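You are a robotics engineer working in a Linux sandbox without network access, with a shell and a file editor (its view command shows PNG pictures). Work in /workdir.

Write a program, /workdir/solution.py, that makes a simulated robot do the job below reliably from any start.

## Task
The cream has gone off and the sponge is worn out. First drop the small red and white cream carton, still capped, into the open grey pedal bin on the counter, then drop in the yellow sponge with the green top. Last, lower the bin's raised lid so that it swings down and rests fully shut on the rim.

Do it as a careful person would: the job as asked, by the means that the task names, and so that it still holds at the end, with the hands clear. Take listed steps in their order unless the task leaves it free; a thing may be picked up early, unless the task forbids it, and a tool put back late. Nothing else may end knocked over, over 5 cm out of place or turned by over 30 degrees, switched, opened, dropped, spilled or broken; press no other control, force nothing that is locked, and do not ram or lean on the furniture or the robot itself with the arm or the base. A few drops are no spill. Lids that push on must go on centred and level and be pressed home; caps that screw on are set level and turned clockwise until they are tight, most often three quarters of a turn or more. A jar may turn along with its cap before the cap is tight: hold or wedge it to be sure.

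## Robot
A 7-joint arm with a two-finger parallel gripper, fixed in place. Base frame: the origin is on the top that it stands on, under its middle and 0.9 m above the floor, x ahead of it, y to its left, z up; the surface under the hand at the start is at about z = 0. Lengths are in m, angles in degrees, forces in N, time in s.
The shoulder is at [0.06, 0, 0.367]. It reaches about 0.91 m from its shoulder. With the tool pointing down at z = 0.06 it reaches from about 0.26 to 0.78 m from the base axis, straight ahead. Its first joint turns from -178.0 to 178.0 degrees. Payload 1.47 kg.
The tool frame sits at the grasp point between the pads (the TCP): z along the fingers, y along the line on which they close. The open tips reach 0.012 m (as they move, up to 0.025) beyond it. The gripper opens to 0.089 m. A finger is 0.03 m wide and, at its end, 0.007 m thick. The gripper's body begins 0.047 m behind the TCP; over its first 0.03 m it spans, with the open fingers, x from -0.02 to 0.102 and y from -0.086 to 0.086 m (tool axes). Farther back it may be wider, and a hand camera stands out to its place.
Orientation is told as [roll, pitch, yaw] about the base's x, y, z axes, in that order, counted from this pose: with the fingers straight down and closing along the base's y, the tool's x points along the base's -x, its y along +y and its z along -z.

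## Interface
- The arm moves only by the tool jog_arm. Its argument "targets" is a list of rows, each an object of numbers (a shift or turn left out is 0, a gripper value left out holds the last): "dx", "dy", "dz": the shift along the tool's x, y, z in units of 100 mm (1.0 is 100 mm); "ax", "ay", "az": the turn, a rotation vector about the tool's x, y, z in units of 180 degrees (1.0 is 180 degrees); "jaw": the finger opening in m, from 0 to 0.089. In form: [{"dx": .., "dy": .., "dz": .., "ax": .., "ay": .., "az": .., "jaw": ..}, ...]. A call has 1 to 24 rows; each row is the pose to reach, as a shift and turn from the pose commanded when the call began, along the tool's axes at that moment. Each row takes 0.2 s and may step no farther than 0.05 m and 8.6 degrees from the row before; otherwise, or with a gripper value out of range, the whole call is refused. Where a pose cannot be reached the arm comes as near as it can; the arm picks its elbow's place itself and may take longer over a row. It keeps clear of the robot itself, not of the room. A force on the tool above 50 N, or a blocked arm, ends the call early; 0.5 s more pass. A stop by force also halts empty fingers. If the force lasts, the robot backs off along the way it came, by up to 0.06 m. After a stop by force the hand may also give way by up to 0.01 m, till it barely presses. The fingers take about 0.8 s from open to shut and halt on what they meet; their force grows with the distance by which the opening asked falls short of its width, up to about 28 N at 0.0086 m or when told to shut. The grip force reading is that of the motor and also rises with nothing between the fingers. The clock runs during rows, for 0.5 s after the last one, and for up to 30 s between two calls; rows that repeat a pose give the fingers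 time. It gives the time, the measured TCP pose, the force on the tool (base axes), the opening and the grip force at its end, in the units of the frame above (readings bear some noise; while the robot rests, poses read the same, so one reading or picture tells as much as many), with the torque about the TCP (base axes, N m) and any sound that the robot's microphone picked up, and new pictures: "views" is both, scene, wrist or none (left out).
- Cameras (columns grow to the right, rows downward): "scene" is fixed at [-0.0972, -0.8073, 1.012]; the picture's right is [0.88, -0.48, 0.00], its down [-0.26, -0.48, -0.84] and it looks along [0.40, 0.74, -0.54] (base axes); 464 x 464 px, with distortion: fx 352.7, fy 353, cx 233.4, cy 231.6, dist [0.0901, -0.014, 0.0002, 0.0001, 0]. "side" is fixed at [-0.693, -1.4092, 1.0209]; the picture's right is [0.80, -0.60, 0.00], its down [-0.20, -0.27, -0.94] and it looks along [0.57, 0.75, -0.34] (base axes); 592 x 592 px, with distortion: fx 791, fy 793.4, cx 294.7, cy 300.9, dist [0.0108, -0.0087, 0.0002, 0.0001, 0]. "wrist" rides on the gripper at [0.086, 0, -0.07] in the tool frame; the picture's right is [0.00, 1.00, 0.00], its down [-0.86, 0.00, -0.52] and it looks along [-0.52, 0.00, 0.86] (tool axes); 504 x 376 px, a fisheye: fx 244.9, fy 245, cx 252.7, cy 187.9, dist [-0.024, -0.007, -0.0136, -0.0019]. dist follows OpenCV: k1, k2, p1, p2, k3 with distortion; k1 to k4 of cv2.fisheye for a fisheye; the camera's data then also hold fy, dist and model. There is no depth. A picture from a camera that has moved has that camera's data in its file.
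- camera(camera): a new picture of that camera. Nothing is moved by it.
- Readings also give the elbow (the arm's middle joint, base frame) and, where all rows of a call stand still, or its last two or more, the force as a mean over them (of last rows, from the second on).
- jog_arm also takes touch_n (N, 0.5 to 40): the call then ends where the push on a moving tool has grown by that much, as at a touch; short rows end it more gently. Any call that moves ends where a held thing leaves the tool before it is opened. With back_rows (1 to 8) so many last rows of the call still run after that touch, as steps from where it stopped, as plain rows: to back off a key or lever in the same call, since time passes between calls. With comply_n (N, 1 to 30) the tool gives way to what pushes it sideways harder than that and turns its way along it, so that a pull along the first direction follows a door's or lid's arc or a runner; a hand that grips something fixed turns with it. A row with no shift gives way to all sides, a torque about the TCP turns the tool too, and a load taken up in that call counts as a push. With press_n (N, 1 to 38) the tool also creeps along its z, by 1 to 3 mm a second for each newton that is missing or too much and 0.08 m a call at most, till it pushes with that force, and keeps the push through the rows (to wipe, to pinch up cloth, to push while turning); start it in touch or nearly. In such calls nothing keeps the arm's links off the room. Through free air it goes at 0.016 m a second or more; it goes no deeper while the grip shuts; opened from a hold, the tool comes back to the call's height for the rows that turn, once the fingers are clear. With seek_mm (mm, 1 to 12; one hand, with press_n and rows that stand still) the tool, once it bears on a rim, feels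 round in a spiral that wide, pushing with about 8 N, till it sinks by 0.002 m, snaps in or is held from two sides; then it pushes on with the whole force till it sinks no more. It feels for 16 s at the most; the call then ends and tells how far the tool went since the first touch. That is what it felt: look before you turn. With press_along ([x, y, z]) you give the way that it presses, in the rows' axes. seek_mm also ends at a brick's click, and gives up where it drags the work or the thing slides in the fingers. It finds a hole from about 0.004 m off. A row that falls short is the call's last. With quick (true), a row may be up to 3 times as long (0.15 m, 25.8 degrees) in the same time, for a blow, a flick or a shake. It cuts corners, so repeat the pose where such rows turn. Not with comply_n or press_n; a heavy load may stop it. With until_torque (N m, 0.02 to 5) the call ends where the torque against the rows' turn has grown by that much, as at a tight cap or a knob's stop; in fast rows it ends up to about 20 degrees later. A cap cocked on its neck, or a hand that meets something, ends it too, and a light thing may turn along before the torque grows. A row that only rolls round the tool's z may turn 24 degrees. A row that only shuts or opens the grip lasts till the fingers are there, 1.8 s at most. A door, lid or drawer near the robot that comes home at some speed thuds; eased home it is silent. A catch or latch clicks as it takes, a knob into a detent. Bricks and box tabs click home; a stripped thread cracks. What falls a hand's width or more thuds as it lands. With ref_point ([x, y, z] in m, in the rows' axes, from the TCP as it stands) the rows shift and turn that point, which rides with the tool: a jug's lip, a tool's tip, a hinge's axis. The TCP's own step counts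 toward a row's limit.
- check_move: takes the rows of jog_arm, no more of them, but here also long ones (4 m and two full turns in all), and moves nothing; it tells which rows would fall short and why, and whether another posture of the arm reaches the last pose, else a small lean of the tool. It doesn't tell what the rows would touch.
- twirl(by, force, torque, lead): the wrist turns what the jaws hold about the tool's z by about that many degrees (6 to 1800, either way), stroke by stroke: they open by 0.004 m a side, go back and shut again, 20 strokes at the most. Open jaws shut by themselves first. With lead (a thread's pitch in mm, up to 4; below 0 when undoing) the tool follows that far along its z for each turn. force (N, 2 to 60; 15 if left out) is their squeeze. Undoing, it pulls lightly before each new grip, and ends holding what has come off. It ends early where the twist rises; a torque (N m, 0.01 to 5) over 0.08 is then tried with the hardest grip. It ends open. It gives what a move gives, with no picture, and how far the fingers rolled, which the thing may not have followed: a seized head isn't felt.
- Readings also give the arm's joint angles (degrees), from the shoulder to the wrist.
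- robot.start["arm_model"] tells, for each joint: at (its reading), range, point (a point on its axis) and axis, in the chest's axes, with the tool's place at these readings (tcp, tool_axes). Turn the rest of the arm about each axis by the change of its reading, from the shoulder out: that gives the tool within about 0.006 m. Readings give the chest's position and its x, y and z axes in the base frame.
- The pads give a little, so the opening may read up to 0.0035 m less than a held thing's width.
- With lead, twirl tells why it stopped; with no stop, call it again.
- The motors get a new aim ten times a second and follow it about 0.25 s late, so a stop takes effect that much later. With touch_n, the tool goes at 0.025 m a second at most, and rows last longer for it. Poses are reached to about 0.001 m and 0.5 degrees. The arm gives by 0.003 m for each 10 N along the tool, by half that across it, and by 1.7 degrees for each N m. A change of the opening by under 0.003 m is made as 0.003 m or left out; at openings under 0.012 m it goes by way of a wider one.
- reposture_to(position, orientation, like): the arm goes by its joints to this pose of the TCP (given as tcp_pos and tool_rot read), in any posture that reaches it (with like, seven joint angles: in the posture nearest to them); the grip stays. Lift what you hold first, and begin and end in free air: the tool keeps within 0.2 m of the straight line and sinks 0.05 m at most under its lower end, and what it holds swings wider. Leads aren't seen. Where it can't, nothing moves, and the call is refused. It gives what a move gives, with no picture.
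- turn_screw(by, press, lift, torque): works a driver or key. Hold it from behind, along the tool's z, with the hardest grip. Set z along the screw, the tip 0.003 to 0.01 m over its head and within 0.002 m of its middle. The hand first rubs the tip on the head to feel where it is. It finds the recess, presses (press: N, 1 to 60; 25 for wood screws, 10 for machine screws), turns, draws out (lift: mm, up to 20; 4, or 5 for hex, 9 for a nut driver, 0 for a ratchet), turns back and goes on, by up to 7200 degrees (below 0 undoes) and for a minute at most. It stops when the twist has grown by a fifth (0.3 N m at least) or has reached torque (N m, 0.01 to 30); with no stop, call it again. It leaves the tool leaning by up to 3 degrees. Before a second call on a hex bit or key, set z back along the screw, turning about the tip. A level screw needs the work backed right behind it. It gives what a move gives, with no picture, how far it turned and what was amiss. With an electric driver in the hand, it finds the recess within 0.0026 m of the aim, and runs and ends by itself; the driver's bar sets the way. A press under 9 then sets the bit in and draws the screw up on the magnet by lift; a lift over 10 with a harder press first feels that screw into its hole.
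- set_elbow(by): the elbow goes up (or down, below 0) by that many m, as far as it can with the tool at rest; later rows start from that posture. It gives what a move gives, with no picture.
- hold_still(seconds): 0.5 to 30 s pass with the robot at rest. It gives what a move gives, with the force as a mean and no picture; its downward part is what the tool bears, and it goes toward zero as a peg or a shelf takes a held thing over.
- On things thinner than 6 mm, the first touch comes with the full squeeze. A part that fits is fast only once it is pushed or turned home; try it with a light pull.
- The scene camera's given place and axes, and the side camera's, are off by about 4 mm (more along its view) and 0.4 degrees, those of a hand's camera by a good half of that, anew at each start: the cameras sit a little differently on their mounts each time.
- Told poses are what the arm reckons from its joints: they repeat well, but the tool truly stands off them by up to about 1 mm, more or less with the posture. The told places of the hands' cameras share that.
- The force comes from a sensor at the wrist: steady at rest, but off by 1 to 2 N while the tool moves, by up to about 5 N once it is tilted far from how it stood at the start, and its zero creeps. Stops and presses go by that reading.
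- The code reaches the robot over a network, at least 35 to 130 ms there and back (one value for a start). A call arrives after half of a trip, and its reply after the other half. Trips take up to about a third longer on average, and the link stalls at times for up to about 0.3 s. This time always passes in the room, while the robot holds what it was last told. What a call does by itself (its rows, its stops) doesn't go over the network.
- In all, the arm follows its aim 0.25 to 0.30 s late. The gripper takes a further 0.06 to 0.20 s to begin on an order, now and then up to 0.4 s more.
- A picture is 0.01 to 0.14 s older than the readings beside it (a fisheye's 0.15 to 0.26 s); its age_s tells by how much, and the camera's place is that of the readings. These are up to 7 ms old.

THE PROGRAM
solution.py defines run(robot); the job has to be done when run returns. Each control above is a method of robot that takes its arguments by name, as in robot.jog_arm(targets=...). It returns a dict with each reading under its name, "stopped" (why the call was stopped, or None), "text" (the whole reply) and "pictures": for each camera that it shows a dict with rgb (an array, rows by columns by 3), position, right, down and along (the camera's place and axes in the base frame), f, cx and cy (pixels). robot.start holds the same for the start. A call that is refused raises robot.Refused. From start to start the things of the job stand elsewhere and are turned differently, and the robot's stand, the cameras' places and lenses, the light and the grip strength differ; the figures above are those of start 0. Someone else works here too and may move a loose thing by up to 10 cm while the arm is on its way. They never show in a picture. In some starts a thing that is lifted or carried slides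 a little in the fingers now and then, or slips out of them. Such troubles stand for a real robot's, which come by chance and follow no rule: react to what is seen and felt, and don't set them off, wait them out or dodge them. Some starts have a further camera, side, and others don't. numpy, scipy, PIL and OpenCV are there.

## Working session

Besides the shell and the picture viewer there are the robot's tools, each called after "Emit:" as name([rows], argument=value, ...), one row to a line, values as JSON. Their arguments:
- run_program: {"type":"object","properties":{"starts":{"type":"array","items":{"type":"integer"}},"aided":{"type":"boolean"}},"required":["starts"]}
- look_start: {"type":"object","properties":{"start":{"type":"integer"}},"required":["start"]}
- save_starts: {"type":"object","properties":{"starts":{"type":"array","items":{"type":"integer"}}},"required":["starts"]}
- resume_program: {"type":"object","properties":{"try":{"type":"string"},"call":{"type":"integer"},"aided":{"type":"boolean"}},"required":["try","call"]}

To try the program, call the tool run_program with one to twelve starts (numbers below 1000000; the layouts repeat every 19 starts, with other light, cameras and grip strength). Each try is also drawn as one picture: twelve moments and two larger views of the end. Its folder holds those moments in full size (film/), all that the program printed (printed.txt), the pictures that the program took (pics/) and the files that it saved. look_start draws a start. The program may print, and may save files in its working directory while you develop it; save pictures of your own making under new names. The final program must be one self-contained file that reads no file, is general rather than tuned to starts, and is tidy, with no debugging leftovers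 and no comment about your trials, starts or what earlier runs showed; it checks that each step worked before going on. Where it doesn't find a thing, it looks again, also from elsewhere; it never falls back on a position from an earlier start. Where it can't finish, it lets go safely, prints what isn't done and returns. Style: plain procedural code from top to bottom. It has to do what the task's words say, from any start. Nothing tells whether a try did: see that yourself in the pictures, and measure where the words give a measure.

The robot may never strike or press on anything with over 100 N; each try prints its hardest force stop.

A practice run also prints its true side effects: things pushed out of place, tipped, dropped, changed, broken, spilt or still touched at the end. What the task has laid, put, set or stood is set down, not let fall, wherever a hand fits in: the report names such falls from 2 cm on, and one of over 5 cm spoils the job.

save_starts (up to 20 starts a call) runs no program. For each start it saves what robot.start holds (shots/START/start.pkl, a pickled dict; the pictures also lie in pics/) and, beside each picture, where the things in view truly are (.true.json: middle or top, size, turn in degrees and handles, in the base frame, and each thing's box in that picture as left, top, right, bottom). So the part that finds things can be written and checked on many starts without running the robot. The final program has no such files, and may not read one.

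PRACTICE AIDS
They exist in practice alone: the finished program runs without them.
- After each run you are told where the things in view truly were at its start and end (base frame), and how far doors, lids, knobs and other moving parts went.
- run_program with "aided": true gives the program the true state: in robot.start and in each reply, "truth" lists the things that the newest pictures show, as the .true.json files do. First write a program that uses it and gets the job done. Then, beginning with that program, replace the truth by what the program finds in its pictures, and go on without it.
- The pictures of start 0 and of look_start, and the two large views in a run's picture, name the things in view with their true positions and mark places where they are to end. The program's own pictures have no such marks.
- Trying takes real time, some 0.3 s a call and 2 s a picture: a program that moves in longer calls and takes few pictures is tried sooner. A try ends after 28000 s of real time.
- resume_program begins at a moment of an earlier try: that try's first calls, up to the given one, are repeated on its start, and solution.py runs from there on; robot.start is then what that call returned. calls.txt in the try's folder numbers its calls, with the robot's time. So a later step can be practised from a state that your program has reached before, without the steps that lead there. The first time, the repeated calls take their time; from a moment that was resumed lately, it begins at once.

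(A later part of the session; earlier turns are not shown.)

```bash
cd /workdir; cat src/c_see.py
```

```text
# ---------------------------------------------------------------- pictures

def project(view, points):
    """Pixel places of the points, and which of them lie in the picture."""
    local = (points - view["position"]).astype(np.float32) @ view["axes"]
    x, y, z = local[..., 0], local[..., 1], local[..., 2]
    k = view["dist"]
    if view["fisheye"]:
        radius = np.hypot(x, y) + 1e-9
        angle = np.arctan2(radius, z)
        inside, a2 = angle < 1.04, angle * angle
        scale = angle * (1 + a2 * (k[0] + a2 * (k[1] + a2 * (k[2] + a2 * k[3])))) / radius
    else:
        depth = np.maximum(z, 1e-3)
        r2 = np.minimum((x * x + y * y) / (depth * depth), 3.0)
        inside, scale = r2 < 3.0, (1 + r2 * (k[0] + r2 * (k[1] + r2 * k[4]))) / depth
    u, v = view["f"] * x * scale + view["cx"], view["fy"] * y * scale + view["cy"]
    rows, columns = view["rgb"].shape[:2]
    return np.stack([u, v], -1), inside & (u > 2) & (v > 2) & (u < columns - 3) & (v < rows - 3)


def pixel_rays(view, pixels):
    matrix = np.array([[view["f"], 0, view["cx"]], [0, view["fy"], view["cy"]], [0, 0, 1.0]])
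    undistort = cv2.fisheye.undistortPoints if view["fisheye"] else cv2.undistortPoints
    flat = undistort(np.array(pixels, float).reshape(-1, 1, 2), matrix, np.array(view["dist"])).reshape(-1, 2)
    return unit(np.c_[flat, np.ones(len(flat))]) @ view["axes"].T


def sample(image, pixels, how=cv2.INTER_LINEAR):
    flat = pixels.reshape(-1, 2).astype(np.float32)
    padded = np.vstack([flat, np.zeros((-len(flat) % 1024, 2), np.float32)]).reshape(-1, 1024, 2)
    values = cv2.remap(image, padded, None, how, borderMode=cv2.BORDER_REPLICATE)
    return values.reshape(-1, *image.shape[2:])[:len(flat)].reshape(pixels.shape[:-1] + image.shape[2:])


def make_view(picture, q, jaw, load=None):
    """A picture with its camera's data, and for each pixel how far off the robot itself blocks the sight."""
    view = {key: float(picture[key]) for key in ("f", "cx", "cy")}
    view.update(rgb=np.asarray(picture["rgb"])[..., :3], position=np.array(picture["position"], float),
                fy=float(picture.get("fy", picture["f"])), fisheye=picture.get("model") == "fisheye",
                dist=[float(k) for k in picture.get("dist", [0] * 5)], edges={},
                axes=np.array([picture["right"], picture["down"], picture["along"]], np.float32).T)
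    rows, columns = view["rgb"].shape[:2]
    rays = pixel_rays(view, np.mgrid[1.5:columns:4, 1.5:rows:4].T)
    middles, radii, _ = robot_balls(q, jaw, load)
    posts = [[x, y, z, r] for x, y, r, top in ((.06, 0, .052, .37), (-.106, .17, .032, .86))
             for z in np.arange(0.12, top, 0.035)] + [[-.06, .17, .84, .06]]
    balls = np.vstack([np.c_[middles[0], radii], posts])
    offset = balls[:, :3] - view["position"]
    distance = np.linalg.norm(offset, axis=1)
    along = rays @ offset.T
    hit = (along > 0) & (distance ** 2 - along ** 2 < (balls[:, 3] + 0.002) ** 2) & (distance > balls[:, 3] + 0.015)
    blocked = np.where(hit, along, 9.0).min(1)
    for box in np.array(STAND_BOXES[:2]):
        ends = [(box[:3] + side * box[3:] - view["position"]) / (rays + 1e-9) for side in (-1, 1)]
        enter, leave = np.minimum(*ends).max(1), np.maximum(*ends).min(1)
        blocked = np.where((0 < enter) & (enter < leave), np.minimum(blocked, enter), blocked)
    blocked = blocked.reshape(len(np.arange(1.5, rows, 4)), -1).astype(np.float32)
    view["blocked"] = cv2.resize(blocked, (columns, rows), interpolation=cv2.INTER_NEAREST)
    view["log"] = np.log(cv2.GaussianBlur(view["rgb"].astype(np.float32), (0, 0), 0.7) + 10)
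    view["dim"] = np.log(0.28 * np.percentile(view["rgb"][..., 1], 85) + 10)
    view["weight"] = 3 if np.linalg.norm(view["position"] - tool_pose(q)[0]) < 0.15 else 1
    return view


def in_sight(view, points):
    """Pixel places of the points, and which of them are in the picture and not behind the robot."""
    pixels, inside = project(view, points)
    offset = points - view["position"]
    free = sample(view["blocked"], pixels, cv2.INTER_NEAREST) ** 2 > np.einsum("...i,...i", offset, offset)
    return pixels, inside & free


def behind_lid(eye, points, bin_pose):
    hinge, axes = lid_frame(bin_pose)
    start = np.einsum("...i,...ij->...j", eye - hinge, axes)[..., None, :]
    end = (points - hinge[..., None, :]) @ axes
    share = start[..., 2] / (start[..., 2] - end[..., 2] + 1e-9)
    crossing = start + share[..., None] * (end - start)
    return (share > 0) & (share < 0.99) & (np.hypot(crossing[..., 0] - BIN_RADIUS, crossing[..., 1]) < BIN_RADIUS)


def behind_body(eye, points, middle):
    """Which points the bin's body hides from the eye."""
    start, way = eye[:2] - np.asarray(middle)[..., None, :2], points - eye
    a = way[..., 0] ** 2 + way[..., 1] ** 2 + 1e-9
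    b = (start * way[..., :2]).sum(-1) / a
    square = b * b - ((start * start).sum(-1) - (BIN_RADIUS - 0.004) ** 2) / a
    enter, leave = -b - np.sqrt(np.abs(square)), np.minimum(-b + np.sqrt(np.abs(square)), 1)
    return (square > 0) & (enter < 1) & (leave > 0) & (eye[2] + leave * way[..., 2] < BIN_HEIGHT - 0.01)


def edge_field(view, blur):
    """For each pixel the way its edge runs (as a doubled angle), scaled to about 1 at any clear edge."""
    if blur not in view["edges"]:
        dx, dy = (cv2.Sobel(view["log"], cv2.CV_32F, *order) / 8 for order in ((1, 0), (0, 1)))
        xx, yy, xy = (dx * dx).mean(2), (dy * dy).mean(2), (dx * dy).mean(2)
        power = cv2.GaussianBlur(xx + yy, (0, 0), 1.5)
        floor = 3 * np.median(power[view["rgb"].max(2) > 8]) + 0.015 ** 2
        field = np.dstack([xx - yy, 2 * xy]) / (0.3 * (xx + yy) + 0.7 * power + floor)[..., None]
        view["edges"][blur] = cv2.GaussianBlur(field, (0, 0), blur) * np.float32(np.hypot(1, blur / 1.5))
    return view["edges"][blur]


def edge_match(view, points, tangents, shown, blur):
    """How well the picture's edges run along the outline at each point (0 where unseen), and which are seen."""
    pixels, seen = in_sight(view, points)
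    way = project(view, points + 0.004 * tangents)[0] - pixels
    dx, dy = way[..., 0], way[..., 1]
    field = sample(edge_field(view, blur), pixels)
    agreement = (field[..., 0] * (dy * dy - dx * dx) - 2 * field[..., 1] * dx * dy) / (dx * dx + dy * dy + 1e-6)
    strength = np.hypot(field[..., 0], field[..., 1])
    seen &= shown
    return np.where(seen, np.clip(3 * agreement - 2 * strength, -0.15, 1.3), 0), seen


def body_outline(eye, poses, count):
    """Points and tangents on the rim, the foot and the two flanks of a bin at each pose."""
    middle = np.c_[poses[:, :2], np.zeros(len(poses))][:, None]
    toward = eye - middle
    facing = np.arctan2(toward[..., 1], toward[..., 0])
    spread = np.arccos(np.minimum(LID_RADIUS / np.hypot(toward[..., 0], toward[..., 1]), 1))
    round_about = facing + np.linspace(-np.pi, np.pi, 2 * count, endpoint=False)
    front = facing + spread * np.linspace(-1, 1, count // 2)
    flanks = facing + spread * np.repeat([-1, 1], count // 2)
    flank_heights = np.tile(np.linspace(0.04, 0.31, count // 2), 2)
    angles = np.hstack([round_about, front, front, flanks])
    heights = np.r_[np.full(2 * count, RIM_HEIGHT), np.repeat([BAND_HEIGHT, FOOT_HEIGHT], count // 2), flank_heights]
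    points = middle + BODY_RADIUS * level(angles) + heights[:, None] * UP
    tangents = level(angles + np.pi / 2)
    tangents[:, 3 * count:] = UP
    return points, tangents, (np.arange(4 * count) < 2 * count) | (spread > 0.35)


def lid_outline(poses, count):
    """Points and tangents round the lid and along its tab."""
    angles = np.linspace(-3.05, 3.05, 2 * count)
    sides = [(side, back) for side in (-1, 1) for back in np.linspace(0.006, 0.019, count // 4)]
    local = np.vstack([[BIN_RADIUS, 0, 0.002] + LID_RADIUS * level(angles),
                       [[TAB_END, y, 0.002] for y in np.linspace(-0.025, 0.025, count // 2)],
                       [[TAB_END - back, side * (0.034 + 0.16 * back), 0.002] for side, back in sides]])
    ways = np.vstack([level(angles + np.pi / 2), np.tile([0, 1, 0], (count // 2, 1)),
                      [[-1, 0.16 * side, 0] for side, _ in sides]])
    hinge, axes = lid_frame(poses)
    return hinge[:, None] + local @ axes.transpose(0, 2, 1), ways @ axes.transpose(0, 2, 1)


def bin_match(views, poses, blur, count=24, with_lid=True):
    """How well bins at these poses (x, y, hinge's bearing, lid's angle) fit the pictures, and how much is seen."""
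    total, amount = np.zeros(len(poses)), np.zeros(len(poses))
    for view in views:
        eye = view["position"]
        points, tangents, shown = body_outline(eye, poses, count)
        outlines = [(points, tangents, shown)]
        if with_lid:
            lid_points, lid_tangents = lid_outline(poses, count)
            covered = np.where(poses[:, 3:] > 0, behind_lid(eye, points, poses), np.arange(4 * count) < 2 * count)
            outlines = [(points, tangents, shown & ~covered),
                        (lid_points, lid_tangents, ~behind_body(eye, lid_points, poses))]
        for outline in outlines:
            match, seen = edge_match(view, *outline, blur)
            total += view["weight"] * (match.sum(1) - 0.15 * seen.sum(1)) / count
            amount += view["weight"] * seen.sum(1) / count
    return total, amount


def bin_score(views, poses, blur, count=24):
    """The fit of the outline and of the bin's top, which is dark where it is open and light where the lid is seen."""
    score = bin_match(views, poses, blur, count)[0]
    points = np.c_[poses[:, :2], np.full(len(poses), BIN_HEIGHT)][:, None] + 0.06 * level(np.arange(8) * np.pi / 4)
    for view in views:
        pixels, seen = in_sight(view, points)
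        tone = np.clip((sample(view["log"], pixels)[..., 1] - view["dim"]) / 0.4, -1, 1)
        lid = (poses[:, 3:] == 0) | behind_lid(view["position"], points, poses)
        if view["position"][2] > BIN_HEIGHT + 0.08:
            score += 0.5 * view["weight"] * (np.where(lid, tone, -tone) * seen).mean(1)
    return score


def climb(score, best, spread, rounds=6, count=150):
    """Improve a guess by trying random neighbours in a shrinking range."""
    best, spread = np.array(best, float), np.array(spread, float)
    for _ in range(rounds):
        trials = np.vstack([best, best + spread * RANDOM.normal(size=(count, len(best)))])
        scores = score(trials)
        best, top = trials[scores.argmax()], scores.max()
        spread = spread * 0.6
    return best, top


def peaks(places, scores, apart, count):
    """The best few places that lie apart from each other."""
    found, scores = [], scores.copy()
    for _ in range(count):
        found.append(places[scores.argmax()])
        scores[np.linalg.norm(places[:, :2] - found[-1][:2], axis=1) < apart] = -np.inf
    return found


def bin_share(views, pose):
    """The share of the bin's outline at this pose that the pictures bear out."""
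    score, amount = bin_match(views, pose[None], 0.8, 40)
    return score[0] / max(amount[0], 3.0) + 0.15


def fit_bin(views, near=None, angles=LID_ANGLES[:2]):
    """The bin's pose and its share; near is a place, or a whole pose, from which it hasn't gone far."""
    if near is None:
        grid = np.mgrid[-0.5:0.95:0.012, -0.95:0.95:0.012].reshape(2, -1).T
        grid = grid[np.abs(np.hypot(*grid.T) - 0.6) < 0.35]
    else:
        grid = np.mgrid[-0.12:0.121:0.006, -0.12:0.121:0.006].reshape(2, -1).T + near[:2]
    scores = np.concatenate([bin_match(views, part, 2.5, 12, False)[0] for part in np.array_split(grid, 8)])
    bearings = np.radians(np.arange(0, 360, 3)) if np.size(near) < 3 else near[2] + np.radians(np.arange(-36, 37, 3))
    lids = np.vstack([np.c_[bearings, np.full(len(bearings), angle)] for angle in angles])
    results = []
    for place in peaks(grid, scores, 0.05, 4 if near is None else 2):
        place, _ = climb(lambda p: bin_match(views, p, 1.5, 16, False)[0], place, [.008, .008], 3, 40)
        poses = np.c_[np.tile(place, (len(lids), 1)), lids]
        scores = bin_score(views, poses, 2.5, 16)
        for part in np.split(np.arange(len(lids)), len(angles)):
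            start = poses[part[scores[part].argmax()]]
            results.append(climb(lambda p: bin_score(views, p, 1.5), start, [.005, .005, .05, 0], 4, 60))
    pose = max(results, key=lambda result: result[1])[0]
    pose = climb(lambda p: bin_match(views, p, 0.8, 40)[0], pose, [.003, .003, .02, 0], 5, 80)[0]
    return pose, bin_share(views, pose)


def fit_room(views, bin_pose):
    """The counter's front corner at the side wall (x, y, bearing inward): past both edges it gets lighter."""
    cell, reach = 0.005, 1.4
    grid = np.mgrid[-reach:reach:cell, -reach:reach:cell].T.astype(np.float32)
    points = np.dstack([grid, np.zeros(grid.shape[:2], np.float32)])
    field = np.zeros(grid.shape, np.float32)
    for view in views:
        pixels, seen = in_sight(view, points)
        seen &= ~behind_body(view["position"], points, bin_pose) & ~behind_lid(view["position"], points, bin_pose)
        seen &= (np.abs(grid - [0, 0.04]) > [0.17, 0.2]).any(2)
        light = cv2.GaussianBlur(sample(view["log"][..., 1].copy(), pixels), (0, 0), 1.2)
        slope = np.dstack([cv2.Sobel(light, cv2.CV_32F, *order) / 8 for order in ((1, 0), (0, 1))])
        slope /= np.sqrt((slope ** 2).sum(2, keepdims=True) + 0.12 ** 2)
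        field += slope * cv2.erode(seen.astype(np.uint8), np.ones((7, 7)))[..., None]

    def score(rooms):
        inward, along = level(rooms[:, 2:])[..., :2], level(rooms[:, 2:] + np.pi / 2)[..., :2]
        total = 0
        for way, out, length in ((inward, -along, 0.8), (along, -inward, 0.7)):
            line = rooms[:, None, :2] + way * np.linspace(0.02, length, 30)[:, None]
            total = total + length * (sample(field, (line + reach) / cell) * out).sum(2).mean(1)
        return total

    bearing, wall, front = np.mgrid[0:2 * np.pi:np.radians(2), 0.115:0.42:0.012, 0.05:0.35:0.012].reshape(3, -1)
    inward, along = level(bearing)[:, :2], level(bearing + np.pi / 2)[:, :2]
    rooms = np.c_[(along @ bin_pose[:2] - wall)[:, None] * along - front[:, None] * inward, bearing]
    rooms = rooms[(inward @ bin_pose[:2] + front > 0.1) & (wall - along @ bin_pose[:2] > 0.25)]
    scores = np.concatenate([score(part) for part in np.array_split(rooms, 8)])
    return climb(score, rooms[scores.argmax()], [.008, .008, .015], 5)
```

```bash
cd /workdir; cat src/d_things.py src/e_plan.py
```

```text
# ---------------------------------------------------------------- the carton and the sponge

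def colour_maps(view):
    """For each pixel, from -1 to 1, how well it suits each kind of face (see face_points)."""
    if "colours" not in view:
        rgb = cv2.GaussianBlur(view["rgb"].astype(np.float32), (0, 0), 0.6)
        r, g, b = np.moveaxis(rgb, 2, 0)
        spots = np.c_[np.mgrid[0.04:0.6:0.02, 0.04:0.7:0.02].reshape(2, -1).T, np.zeros(28 * 33)]
        spots = spots @ yawed(WORLD["room"][2]).T + [*WORLD["room"][:2], 0]
        pixels, seen = in_sight(view, spots)
        seen &= ~behind_body(view["position"], spots, WORLD["bin"])
        wood = np.percentile(sample(rgb, pixels[seen]), 60, axis=0) if seen.sum() > 20 else np.percentile(rgb, 35, (0, 1))
        red = np.clip(np.log((r + 12) / (np.maximum(g, b) + 12) / 1.95) / 0.2, -1, 1)
        pink = np.log((r + 6) / (g + 6)) - np.maximum(np.log((g + 6) / (b + 6)), 0)
        pink -= max(np.log((wood[0] + 6) * (wood[2] + 6) / (wood[1] + 6) ** 2), 0.1)
        pink = np.minimum((pink - 0.13) / 0.08, np.log((r + 6) / (wood[0] + 6) / 1.45) / 0.2)
        red = np.maximum(red, np.clip(pink, -1, 1))
        green = np.clip((np.log((g + 8) / (np.maximum(r, b) + 8)) - 0.03) / 0.12, -1, 1)
        light = np.clip(np.log((g + 6) / (wood[1] + 6) / 1.9) / 0.25, -1, 1)
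        shaded = np.clip(np.log((g + 6) / (r + 6) * (wood[0] + 6) / (wood[1] + 6) / 1.15) / 0.15, -1, 0.2)
        yellow = np.minimum(np.clip(np.log((np.minimum(r, g) + 10) / (b + 10) / 1.45) / 0.15, -1, 1),
                            np.clip(np.log((g + 10) / (r + 10) / 0.68) / 0.08, -1, 1))
        yellow = np.minimum(yellow, np.clip(light + 0.8, -1, 1))
        cap = np.maximum(yellow, np.clip((g - 225) / 15, -1, 1))
        view["colours"] = np.dstack([np.maximum(red, np.minimum(cap, 0)), cap, np.maximum.reduce([red, light, shaded]),
                                     green, np.maximum(yellow, green), yellow])
    return view["colours"]


def face_points(name, count):
    """Points over a thing's faces: places, normals, weights and the kind of face.

    Kinds: 0 red, 1 the cap, 2 printed card, 3 green, 4 yellow or green, 5 yellow.
    """
    size, rows = SIZE[name], []
    steps = (np.mgrid[:count, :count].reshape(2, -1).T + 0.5) / count - 0.5
    for axis in range(3):
        for side in (-1, 1):
            places = np.insert(steps, axis, side / 2, axis=1) * size
            weights = np.full(len(steps), size.prod() / size[axis] / len(steps))
            kinds = np.full(len(steps), 2 if name == "carton" else 5 if (axis, side) == (2, -1) else 4)
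            if (axis, side) == (2, 1):
                weights *= 2
                kinds[:] = 3 if name == "sponge" else np.where(np.hypot(*places[:, :2].T) < 0.02, 2, 0)
            rows.append(np.c_[places, np.tile(side * np.eye(3)[axis], (len(steps), 1)), weights, kinds])
    if name == "carton":
        rows.append([[x, y, size[2] / 2 + 0.015, 0, 0, 1, 4e-4, 1] for x in (-.005, .005) for y in (-.005, .005)])
    rows = np.vstack(rows)
    return rows[:, :3], rows[:, 3:6], rows[:, 6], rows[:, 7].astype(int)


def resting(name, places, lie):
    """Middles and axes of the thing at these places (x, y, turn), tipped over its x axis by lie quarter turns."""
    tipped = turn([lie * np.pi / 2, 0, 0])
    height = np.abs(tipped[2]) @ SIZE[name] / 2 + (0.016 if (name, lie) == ("carton", 2) else 0)
    return np.c_[places[:, :2], np.full(len(places), height)], yawed(places[:, 2]) @ tipped


def thing_match(views, name, places, lie, count=5):
    """How well the thing's colours fit the pictures at these places, and how much of it is seen."""
    local, normals, weights, kinds = face_points(name, count)
    middles, axes = resting(name, places, lie)
    points = middles[:, None] + local @ axes.transpose(0, 2, 1)
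    total, amount = np.zeros(len(places)), np.zeros(len(places))
    for view in views:
        eye = view["position"]
        sight = np.einsum("ni,nij->nj", eye - middles, axes)[:, None] - local
        pixels, seen = in_sight(view, points)
        seen &= ~behind_body(eye, points, WORLD["bin"]) & ~behind_lid(eye, points, WORLD["bin"])
        area = np.maximum((sight * normals).sum(2), 0) * weights * seen * view["f"] ** 2 / (sight ** 2).sum(2) ** 1.5
        share = area / np.sqrt(area.sum(1, keepdims=True) + 20) / 25
        maps = colour_maps(view)
        for kind in np.unique(kinds):
            part = kinds == kind
            total += (share[:, part] * sample(maps[..., kind].copy(), pixels[:, part])).sum(1)
        amount += share.sum(1)
    return total, amount


def fit_thing(views, name, near, lies):
    """Places where the thing may be, best first: (score, share of the seen part that fits, middle, axes)."""
    grid = np.mgrid[0.0:0.86:0.01, 0.02:1.1:0.01].reshape(2, -1).T
    grid = np.c_[grid, np.full(len(grid), 0.02)] @ yawed(WORLD["room"][2]).T + [*WORLD["room"][:2], 0]
    grid = grid[(room_distance(grid, SIZE) > 0.012) & (np.hypot(*(grid[:, :2] - WORLD["bin"][:2]).T) > 0.14)]
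    if near is not None:
        grid = grid[np.hypot(*(grid[:, :2] - near[:2]).T) < 0.16]
    results = []
    for lie in lies:
        middles, _ = resting(name, grid, lie)
        key = 0 if name == "carton" else 5 if lie == 2 else 3
        hint = np.zeros(len(grid))
        for view in views:
            middle = grid.mean(0) if near is None else near
            width = view["f"] * (0.03 if lie == 0 else 0.07) / np.linalg.norm(view["position"] - middle)
            nearby = cv2.blur((colour_maps(view)[..., key] > 0.2).astype(np.float32), (int(width) + 1,) * 2)
            pixels, seen = in_sight(view, middles * [1, 1, 2 if lie == 0 else 1])
            hint += np.sqrt(np.maximum(sample(nearby, pixels), 0)) * seen
        turns = np.arange(0, np.pi * (2 if lie == 1 else 0.5 if name == "carton" else 1), np.pi / 8)
        offsets = np.mgrid[-2:3, -2:3].reshape(2, -1).T * (0.008 if lie == 0 else 0.018)
        for place in peaks(np.c_[grid[:, :2], hint], hint, 0.07, 4 if near is None else 2):
            if place[2] > 0.15:
                trials = np.array([[*(place[:2] + offset), angle] for offset in offsets for angle in turns])
                best = trials[thing_match(views, name, trials, lie, 4)[0].argmax()]
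                best, _ = climb(lambda p: thing_match(views, name, p, lie, 6)[0], best, [.008, .008, .2], 4, 50)
                best, _ = climb(lambda p: thing_match(views, name, p, lie, 14)[0], best, [.002, .002, .06], 3, 30)
                score, amount = (value[0] for value in thing_match(views, name, best[None], lie, 14))
                middle, axes = resting(name, best[None], lie)
                results.append((score * (0.8 if lie else 1), score / max(amount, 0.3), middle[0], axes[0]))
    return sorted(results, key=lambda result: -result[0])


# ---------------------------------------------------------------- planning

def tool_axes(z, y):
    """Tool orientations with the fingers along z that close as nearly along y as they can."""
    z = unit(z)
    x = unit(np.cross(y, z))
    return np.stack([x, np.cross(z, x), z], -1)


def pointing(bearing, tilt, roll):
    """Tool orientations that lean by tilt from straight down toward the bearing, rolled about the fingers."""
    return turn(level(bearing - np.pi / 2) * tilt[:, None]) @ yawed(roll) @ TOOL_DOWN


def effort(a, b):
    """A measure of the way between postures."""
    return np.linalg.norm((a - b) * [1, 1, 0.8, 0.8, 0.5, 0.5, 0.3], axis=-1)


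def strain(q):
    """How awkward postures are: near the ends of the joints' ranges, or with the arm twisted."""
    left = np.minimum(q - ARM["limits"][:, 0], ARM["limits"][:, 1] - q)
    return (np.maximum(0.25 - left, 0) * 3).sum(-1) + 0.4 * np.maximum(np.abs(q[..., [2, 4]]) - 1.2, 0).sum(-1)


def search(low, high, pose_of, judge, count=900):
    """The best few postures for a family of tool poses: (postures, costs, parameters), the safe ones only.

    pose_of maps parameters between low and high to tool poses; judge maps postures and parameters to
    their clearances and costs. Random trials are followed by rounds of trials near the best ones.
    """
    low, high = np.array(low, float), np.array(high, float)
    params = RANDOM.uniform(low, high, (count, len(low)))
    pos = pose_of(params)[0]
    seeds = np.tile(np.radians([0.0, 0, 0, 95, 0, 80, 0]), (count, 1))
    seeds[:, 0] = np.arctan2(pos[:, 1], pos[:, 0] - ARM["points"][0, 0])
    seeds += RANDOM.normal(0, 0.7, (count, 1)) * [1, 0, -1, 0, 0, 0, 0]
    seeds[:, 6] = RANDOM.uniform(-2.5, 2.5, count)
    seeds[::3] = NOW["q"]
    seeds += RANDOM.normal(0, 0.35, seeds.shape)
    pool = np.empty((0, 9 + len(low)))
    for stage in range(5):
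        q, reached = solve(*pose_of(params), seeds, 12 if stage else 22)
        if reached.any():
            q, params = q[reached], params[reached]
            spare, costs = judge(q, params)
            costs = costs + strain(q) + 40 * np.maximum(0.03 - spare, 0) + 150 * np.maximum(0.008 - spare, 0)
            pool = np.vstack([pool, np.c_[q, spare, costs, params]])
        if not len(pool):
            break
        totals, best = pool[:, 8] + 0.5 * effort(pool[:, :7], NOW["q"]), []
        while len(best) < 14 and np.isfinite(totals.min()):
            best.append(totals.argmin())
            totals[effort(pool[:, :7], pool[best[-1], :7]) < 0.3] = np.inf
        pool = pool[best]
        parents = np.repeat(pool, 16, axis=0)
        params = parents[:, 9:] + RANDOM.normal(size=parents[:, 9:].shape) * np.minimum(high - low, 1.5) * 0.1
        params = np.clip(params, low, high)
        seeds = parents[:, :7] + RANDOM.normal(0, 0.25, (len(parents), 7))
    pool = pool[pool[:, 7] > (-0.004 if (pool[:, 7] > -0.004).any() else -0.012)]
    return pool[:, :7], pool[:, 8], pool[:, 9:]


def along_line(q, poses, jaw, load=None, ignore=()):
    """The least clearance, the mean strain and the last posture as the tool goes from q through the poses."""
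    spare, cost = np.ones(len(q)), 0
    for pos, rot in poses:
        q, reached = solve(pos, rot, q, 8)
        missed = np.linalg.norm(link_frames(q)[1][:, 7] - pos, axis=1)
        spare = np.minimum(spare, np.where(reached, clearance(q, jaw, load, ignore), -0.03 - missed))
        cost = cost + strain(q) / len(poses)
    return spare, cost, q


def carrying_safety(q, load):
    """Above zero where a load that slipped would land on the bare counter or in the bin."""
    axes, origins = link_frames(q)
    middle = origins[:, 7] + axes[:, 7] @ load[:, :3].mean(0)
    off_plate = box_distance(middle * [1, 1, 0], [*STAND_BOXES[0][:2], 0], STAND_BOXES[0][3:]) - 0.05
    inward = in_room(middle)[0]
    return np.min([off_plate, inward - 0.08, 0.55 - inward, 0.1 * (-axes[:, 7, 2, 2] - 0.25)], 0)


def safe_shares(a, b, spare, step=0.025):
    """How far, from 0 to 1, the arm stays safe along each straight way between postures."""
    counts = (np.abs(b - a) @ SWEEP / step).astype(int) + 2
    way = np.repeat(np.arange(len(a)), counts)
    done = np.concatenate([np.arange(count) for count in counts])
    unsafe = spare(a[way] + ((done + 1) / counts[way])[:, None] * (b - a)[way]) < 0
    shares = np.ones(len(a))
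    np.minimum.at(shares, way[unsafe], (done / counts[way])[unsafe])
    return shares


def clear_ways(a, b, spare):
    clear = np.ones(len(a), bool)
    for step in (0.3, 0.1, 0.025):
        if clear.any():
            clear[clear] = safe_shares(a[clear], b[clear], spare, step) == 1
    return clear


def grow_trees(goals, spare, rounds):
    """Grow trees of safe moves from the present posture and from the goals; the chain where they meet, or None."""
    nodes = np.vstack([NOW["q"], goals])
    parents, from_goal = np.full(len(nodes), -1), np.arange(len(nodes)) > 0
    fresh = np.arange(1, len(nodes))
    for turn_number in range(rounds):
        gaps = np.where(from_goal[fresh, None] != from_goal, effort(nodes[fresh, None], nodes), np.inf)
        best = np.argsort(gaps.min(1))[:10]
        pairs = np.c_[fresh, gaps.argmin(1)][best]
        for pair in pairs[clear_ways(nodes[pairs[:, 0]], nodes[pairs[:, 1]], spare)]:
            chain = sorted(pair, key=lambda node: from_goal[node])
            for _ in nodes:
                chain = [node for node in (parents[chain[0]], *chain, parents[chain[-1]]) if node >= 0]
            return nodes[chain]
        side = np.flatnonzero(from_goal == (turn_number % 2 == 0))
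        aims = nodes[0] + RANDOM.uniform(0, 1, (24, 1)) * (RANDOM.choice(goals, 24) - nodes[0])
        aims += RANDOM.normal(0, 0.6, aims.shape)
        aims[:8] = nodes[RANDOM.choice(side, 8)]
        axes, origins = link_frames(aims[:8])
        aims[:8] = solve(origins[:, 7] + RANDOM.normal(0.17 * UP, 0.08, (8, 3)), axes[:, 7], aims[:8], 4)[0]
        near = side[effort(aims[:, None], nodes[side]).argmin(1)]
        steps = np.clip(aims, *ARM["limits"].T) - nodes[near]
        steps *= np.minimum(0.6 / (np.abs(steps) @ SWEEP + 1e-6), 1)[:, None]
        shares = safe_shares(nodes[near], nodes[near] + steps, spare)
        grown = shares > 0.2
        if grown.any():
            fresh = len(nodes) + np.arange(grown.sum())
            nodes = np.vstack([nodes, (nodes[near] + 0.9 * shares[:, None] * steps)[grown]])
            parents, from_goal = np.r_[parents, near[grown]], np.r_[from_goal, from_goal[near[grown]]]
    return None


def shorten(chain, goals, costs, spare):
    """The cheapest way to a goal by the chain's postures and others between and near them, and that goal's index."""
    between = (chain[1:] + chain[:-1]) / 2
    inner = np.vstack([chain[1:-1], between, 0.6 * chain[1:-1] + 0.2 * (chain[2:] + chain[:-2])])
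    nodes = np.vstack([goals, chain[:1], inner])
    first, second = np.triu_indices(len(nodes), 1)
    first, second = first[second >= len(goals)], second[second >= len(goals)]
    clear = clear_ways(nodes[first], nodes[second], spare)
    graph = np.zeros((len(nodes), len(nodes)))
    known = effort(chain[:, None], nodes).argmin(1)
    first, second = np.r_[first[clear], known[:-1]], np.r_[second[clear], known[1:]]
    graph[first, second] = effort(nodes[first], nodes[second]) + 0.4
    lengths, before = dijkstra(graph, directed=False, indices=len(goals), return_predecessors=True)
    way = [(lengths[:len(goals)] + costs).argmin()]
    for _ in nodes:
        way = [node for node in (before[way[0]], *way) if node >= 0]
    return nodes[way], way[-1]


def find_way(goals, costs, jaw, load=None):
    """A safe chain of postures from the present one to one of the goals, and that goal's index."""
    totals = costs + 0.5 * effort(goals, NOW["q"])
    for extra, careful, worse, rounds in ((0.025, True, 0.8, 16), (0.012, True, 2, 30), (0.004, False, 4, 60),
                                          (0.0, False, np.inf, 120)):
        def room(q):
            free = clearance(q, jaw, load) - extra
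            return np.minimum(free, carrying_safety(q, load)) if careful and load is not None else free

        def spare(q):
            """Near its ends a way may be as tight as they are."""
            return room(q) + np.maximum(lacking - 0.06 * np.abs(q[:, None] - ends) @ SWEEP, 0).max(1)

        chosen = np.flatnonzero(totals <= totals.min() + worse)[:8]
        ends = np.vstack([NOW["q"], goals[chosen]])
        lacking = 0.003 - room(ends)
        chain = grow_trees(goals[chosen], spare, rounds)
        if chain is not None:
            for _ in range(2):
                chain, index = shorten(chain, goals[chosen], costs[chosen], spare)
            return chain, chosen[index]
    return None, None


def view_goals(target, distances, heights, dislike):
    """Postures from which the hand's camera looks at the target; dislike gives the cost of a camera place."""
    def eye_of(p):
        return target + p[:, 2:3] * (np.cos(p[:, 1:2]) * level(p[:, 0]) + np.sin(p[:, 1:2]) * UP)

    def pose_of(p):
        rot = pointing(p[:, 0] + np.pi, np.pi / 2 - p[:, 1], p[:, 3]) @ turn([0, np.radians(25), 0])
        return eye_of(p) - rot @ ARM["eye"], rot

    return search([-7, np.radians(heights[0]), distances[0], -7], [7, np.radians(heights[1]), distances[1], 7], pose_of,
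                  lambda q, p: (clearance(q, OPEN, NOW["load"]) - 0.02, dislike(eye_of(p)) + 0.5 * effort(q, NOW["q"])))


def grasp_pose(name, p):
    """Tool poses that take the thing: p is the side it is taken by, the lean along and across the jaws, a twist."""
    middle, axes = WORLD[name]
    sides = np.array([s * axes[:, i] for s in (1, -1) for i in range(3) if abs(axes[2, i]) < 0.5 and SIZE[name][i] < 0.07])
    across = sides[(p[:, 0] * len(sides)).astype(int) % len(sides)]
    rot = yawed(p[:, 3]) @ tool_axes(-UP + 0 * across, across) @ turn(p[:, 1:2] * [0, 1, 0]) @ turn(p[:, 2:3] * [1, 0, 0])
    top = middle[2] + np.abs(axes[2]) @ SIZE[name] / 2
    lowest = 0.007 + np.abs(rot[:, 2]) @ [0.015, 0.036, 0.021]
    return middle * [1, 1, 0] + np.maximum(top - 0.023, lowest)[:, None] * UP, rot


def hover(name):
    """How far short of the grasp the hand stops to look: over a lying carton, far enough to clear an upright one."""
    return HOVER + (0.05 if name == "carton" and WORLD[name][1][2, 2] < 0.5 else 0)


def grasp_goals(name):
    """Postures above the thing from which the hand can go straight down onto it and lift it."""
    def pose_of(p):
        pos, rot = grasp_pose(name, p)
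        return pos - hover(name) * rot[:, :, 2], rot

    def judge(q, p):
        pos, rot = grasp_pose(name, p)
        poses = [(pos + shift, rot) for shift in (-hover(name) / 2 * rot[:, :, 2], 0, LIFT * UP)]
        spare, cost, _ = along_line(q, poses, OPEN, None, [name, "counter"])
        return np.minimum(spare, clearance(q, OPEN)), cost + np.abs(p[:, 1:]) @ [2.0, 8.0, 4.0]

    loose = [1.0, 0.2, 0.35] if name == "sponge" else [0.9, 0.08, 0.15]
    return search([0, *-np.array(loose)], [1, *loose], pose_of, judge)


def drop_pose(load, p):
    """Tool poses with the load over the bin: p is the tool's bearing, tilt and roll and the load's offset."""
    rot = pointing(p[:, 0], p[:, 1], p[:, 2])
    lowest = (rot[:, 2] @ load[:, :3].T - load[:, 3]).min(1)
    pos = np.c_[WORLD["bin"][:2] + p[:, 3:5] - (rot @ load[:, :3].mean(0))[:, :2], BIN_HEIGHT + 0.03 - lowest]
    return pos, rot


def drop_goals(load, jaw):
    """Postures that hold the load over the bin's mouth and can lower it by the last parameter."""
    def judge(q, p):
        pos, rot = drop_pose(load, p)
        poses = [(pos - share * p[:, 5:] * UP, rot) for share in (0.5, 1)]
        spare, cost, low = along_line(q, poses, jaw, load + [0, 0, 0, 0.012])
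        spare = np.minimum.reduce([spare, clearance(q, jaw, load), clearance(q, OPEN), clearance(low, OPEN)])
        slope = np.maximum(np.abs(rot[:, 2, 1]) - 0.3, 0)       # the load must not stay lying on the lower finger
        return spare, cost + 5 * slope + 1.5 * p[:, 1] + 20 * np.hypot(p[:, 3], p[:, 4]) - 12 * p[:, 5]

    return search([-7, 0, -7, -0.025, -0.025, 0.04], [7, 1.25, 7, 0.025, 0.025, 0.17], lambda p: drop_pose(load, p), judge)


def hand_to_lid(q, jaw, angle):
    """The room between the lid at this angle and the arm, its fingers left out."""
    middles, radii, link = robot_balls(q, jaw)
    return (lid_distance(middles[:, link < 8], [*WORLD["bin"][:3], angle]) - radii[link < 8]).min(1) - 0.006


def tab_poses(p, angles):
    """Tool poses that pinch the lid's tab by its side edges with the lid at these angles.

    p is the way round that the tool faces, and its lean about the hinge with the lid shut and with it open.
    """
    poses = []
    for angle in angles:
        hinge, axes = lid_frame([*WORLD["bin"][:3], angle])
        lean = p[:, 1] + (p[:, 2] - p[:, 1]) * angle / LID_OPEN
        rot = turn(-lean[:, None] * axes[:, 1]) @ tool_axes(np.tile(-UP, (len(p), 1)), np.sign(p[:, :1]) * axes[:, 1])
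        poses.append((hinge + axes @ [TAB_END - 0.004, 0, 0.002] - 0.003 * rot[:, :, 2], rot))
    return poses


def tab_goals(angles):
    """Postures from which the hand can pinch the tab and take the lid through these angles."""
    def pose_of(p):
        pos, rot = tab_poses(p, angles[:1])[0]
        return pos - 0.06 * rot[:, :, 2], rot

    def judge(q, p):
        spare, cost = clearance(q, OPEN), 0
        for angle, pose in zip(angles, tab_poses(p, angles)):
            room, more, q = along_line(q, [pose], OPEN, None, ["lid"])
            spare, cost = np.minimum.reduce([spare, room + 0.008, hand_to_lid(q, OPEN, angle)]), cost + more / len(angles)
        away = along_line(q, [(pose[0] - 0.06 * pose[1][:, :, 2], pose[1])], OPEN, None, ["lid"])[0]
        return np.minimum(spare, away), cost + 0.7 * (p[:, 1] + LID_OPEN - p[:, 2])

    return search([-1, -1.6, -1.6], [1, 0.3, 1.2], pose_of, judge, 1500)


def push_poses(p, swings):
    """Tool poses as the shut fingers' tips, set behind the lid's edge, swing it down by these angles.

    p is the place round the lid's edge, the fingers' lean out of the lid's plane and within it, their roll,
    how far the tips reach in from the edge and stand off behind it, and how far the tool turns along.
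    """
    hinge, axes = lid_frame(WORLD["bin"])
    outward = level(p[:, 0]) @ axes.T
    inward = -level(p[:, 0] + p[:, 2]) @ axes.T
    fingers = np.cos(p[:, 1:2]) * inward + np.sin(p[:, 1:2]) * axes[:, 2]
    rot = tool_axes(fingers, axes[:, 2]) @ yawed(p[:, 3])
    edge = np.where(np.abs(p[:, 0]) < 0.15, TAB_END - BIN_RADIUS, BIN_RADIUS)
    tip = BIN_RADIUS * axes[:, 0] + (edge - p[:, 4])[:, None] * outward + p[:, 5:6] * axes[:, 2]
    poses = []
    for by in swings:
        now = turn((by * p[:, 6])[:, None] * axes[:, 1]) @ rot
        poses.append((hinge + tip @ turn(by * axes[:, 1]).T - TIP_REACH * now[:, :, 2], now))
    return poses


def push_goals():
    """Postures from which the shut fingers can slip behind the lid's edge and swing the lid over."""
    swings = np.radians([0, 15, 30, 42])

    def pose_of(p):
        pos, rot = push_poses(p, [0])[0]
        return pos - 0.07 * rot[:, :, 2], rot

    def judge(q, p):
        spare, cost, raised = clearance(q, 0), 0, WORLD["bin"][3]
        for by, (pos, rot) in zip(swings, push_poses(p, swings)):
            poses = [(pos - short * rot[:, :, 2], rot) for short in ([0] if by else [0.035, 0.012, 0])]
            room, more, q = along_line(q, poses, 0, None, ["lid"] if by else [])
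            spare, cost = np.minimum(spare, room), cost + more / len(swings)
            for angle in np.linspace(0, raised - by + 0.2, 10) if by else []:
                spare = np.minimum(spare, hand_to_lid(q, 0, angle))
        wedge = np.maximum(p[:, 1], 0) ** 2 * 3
        return spare, cost + wedge + 0.5 * np.abs(p[:, 0]) + 15 * p[:, 5] - 30 * p[:, 4]

    return search([-1.7, -1.2, -1.0, -3.2, 0.015, 0.025, 0], [1.7, 0.9, 1.0, 3.2, 0.035, 0.07, 1], pose_of, judge, 2500)
```

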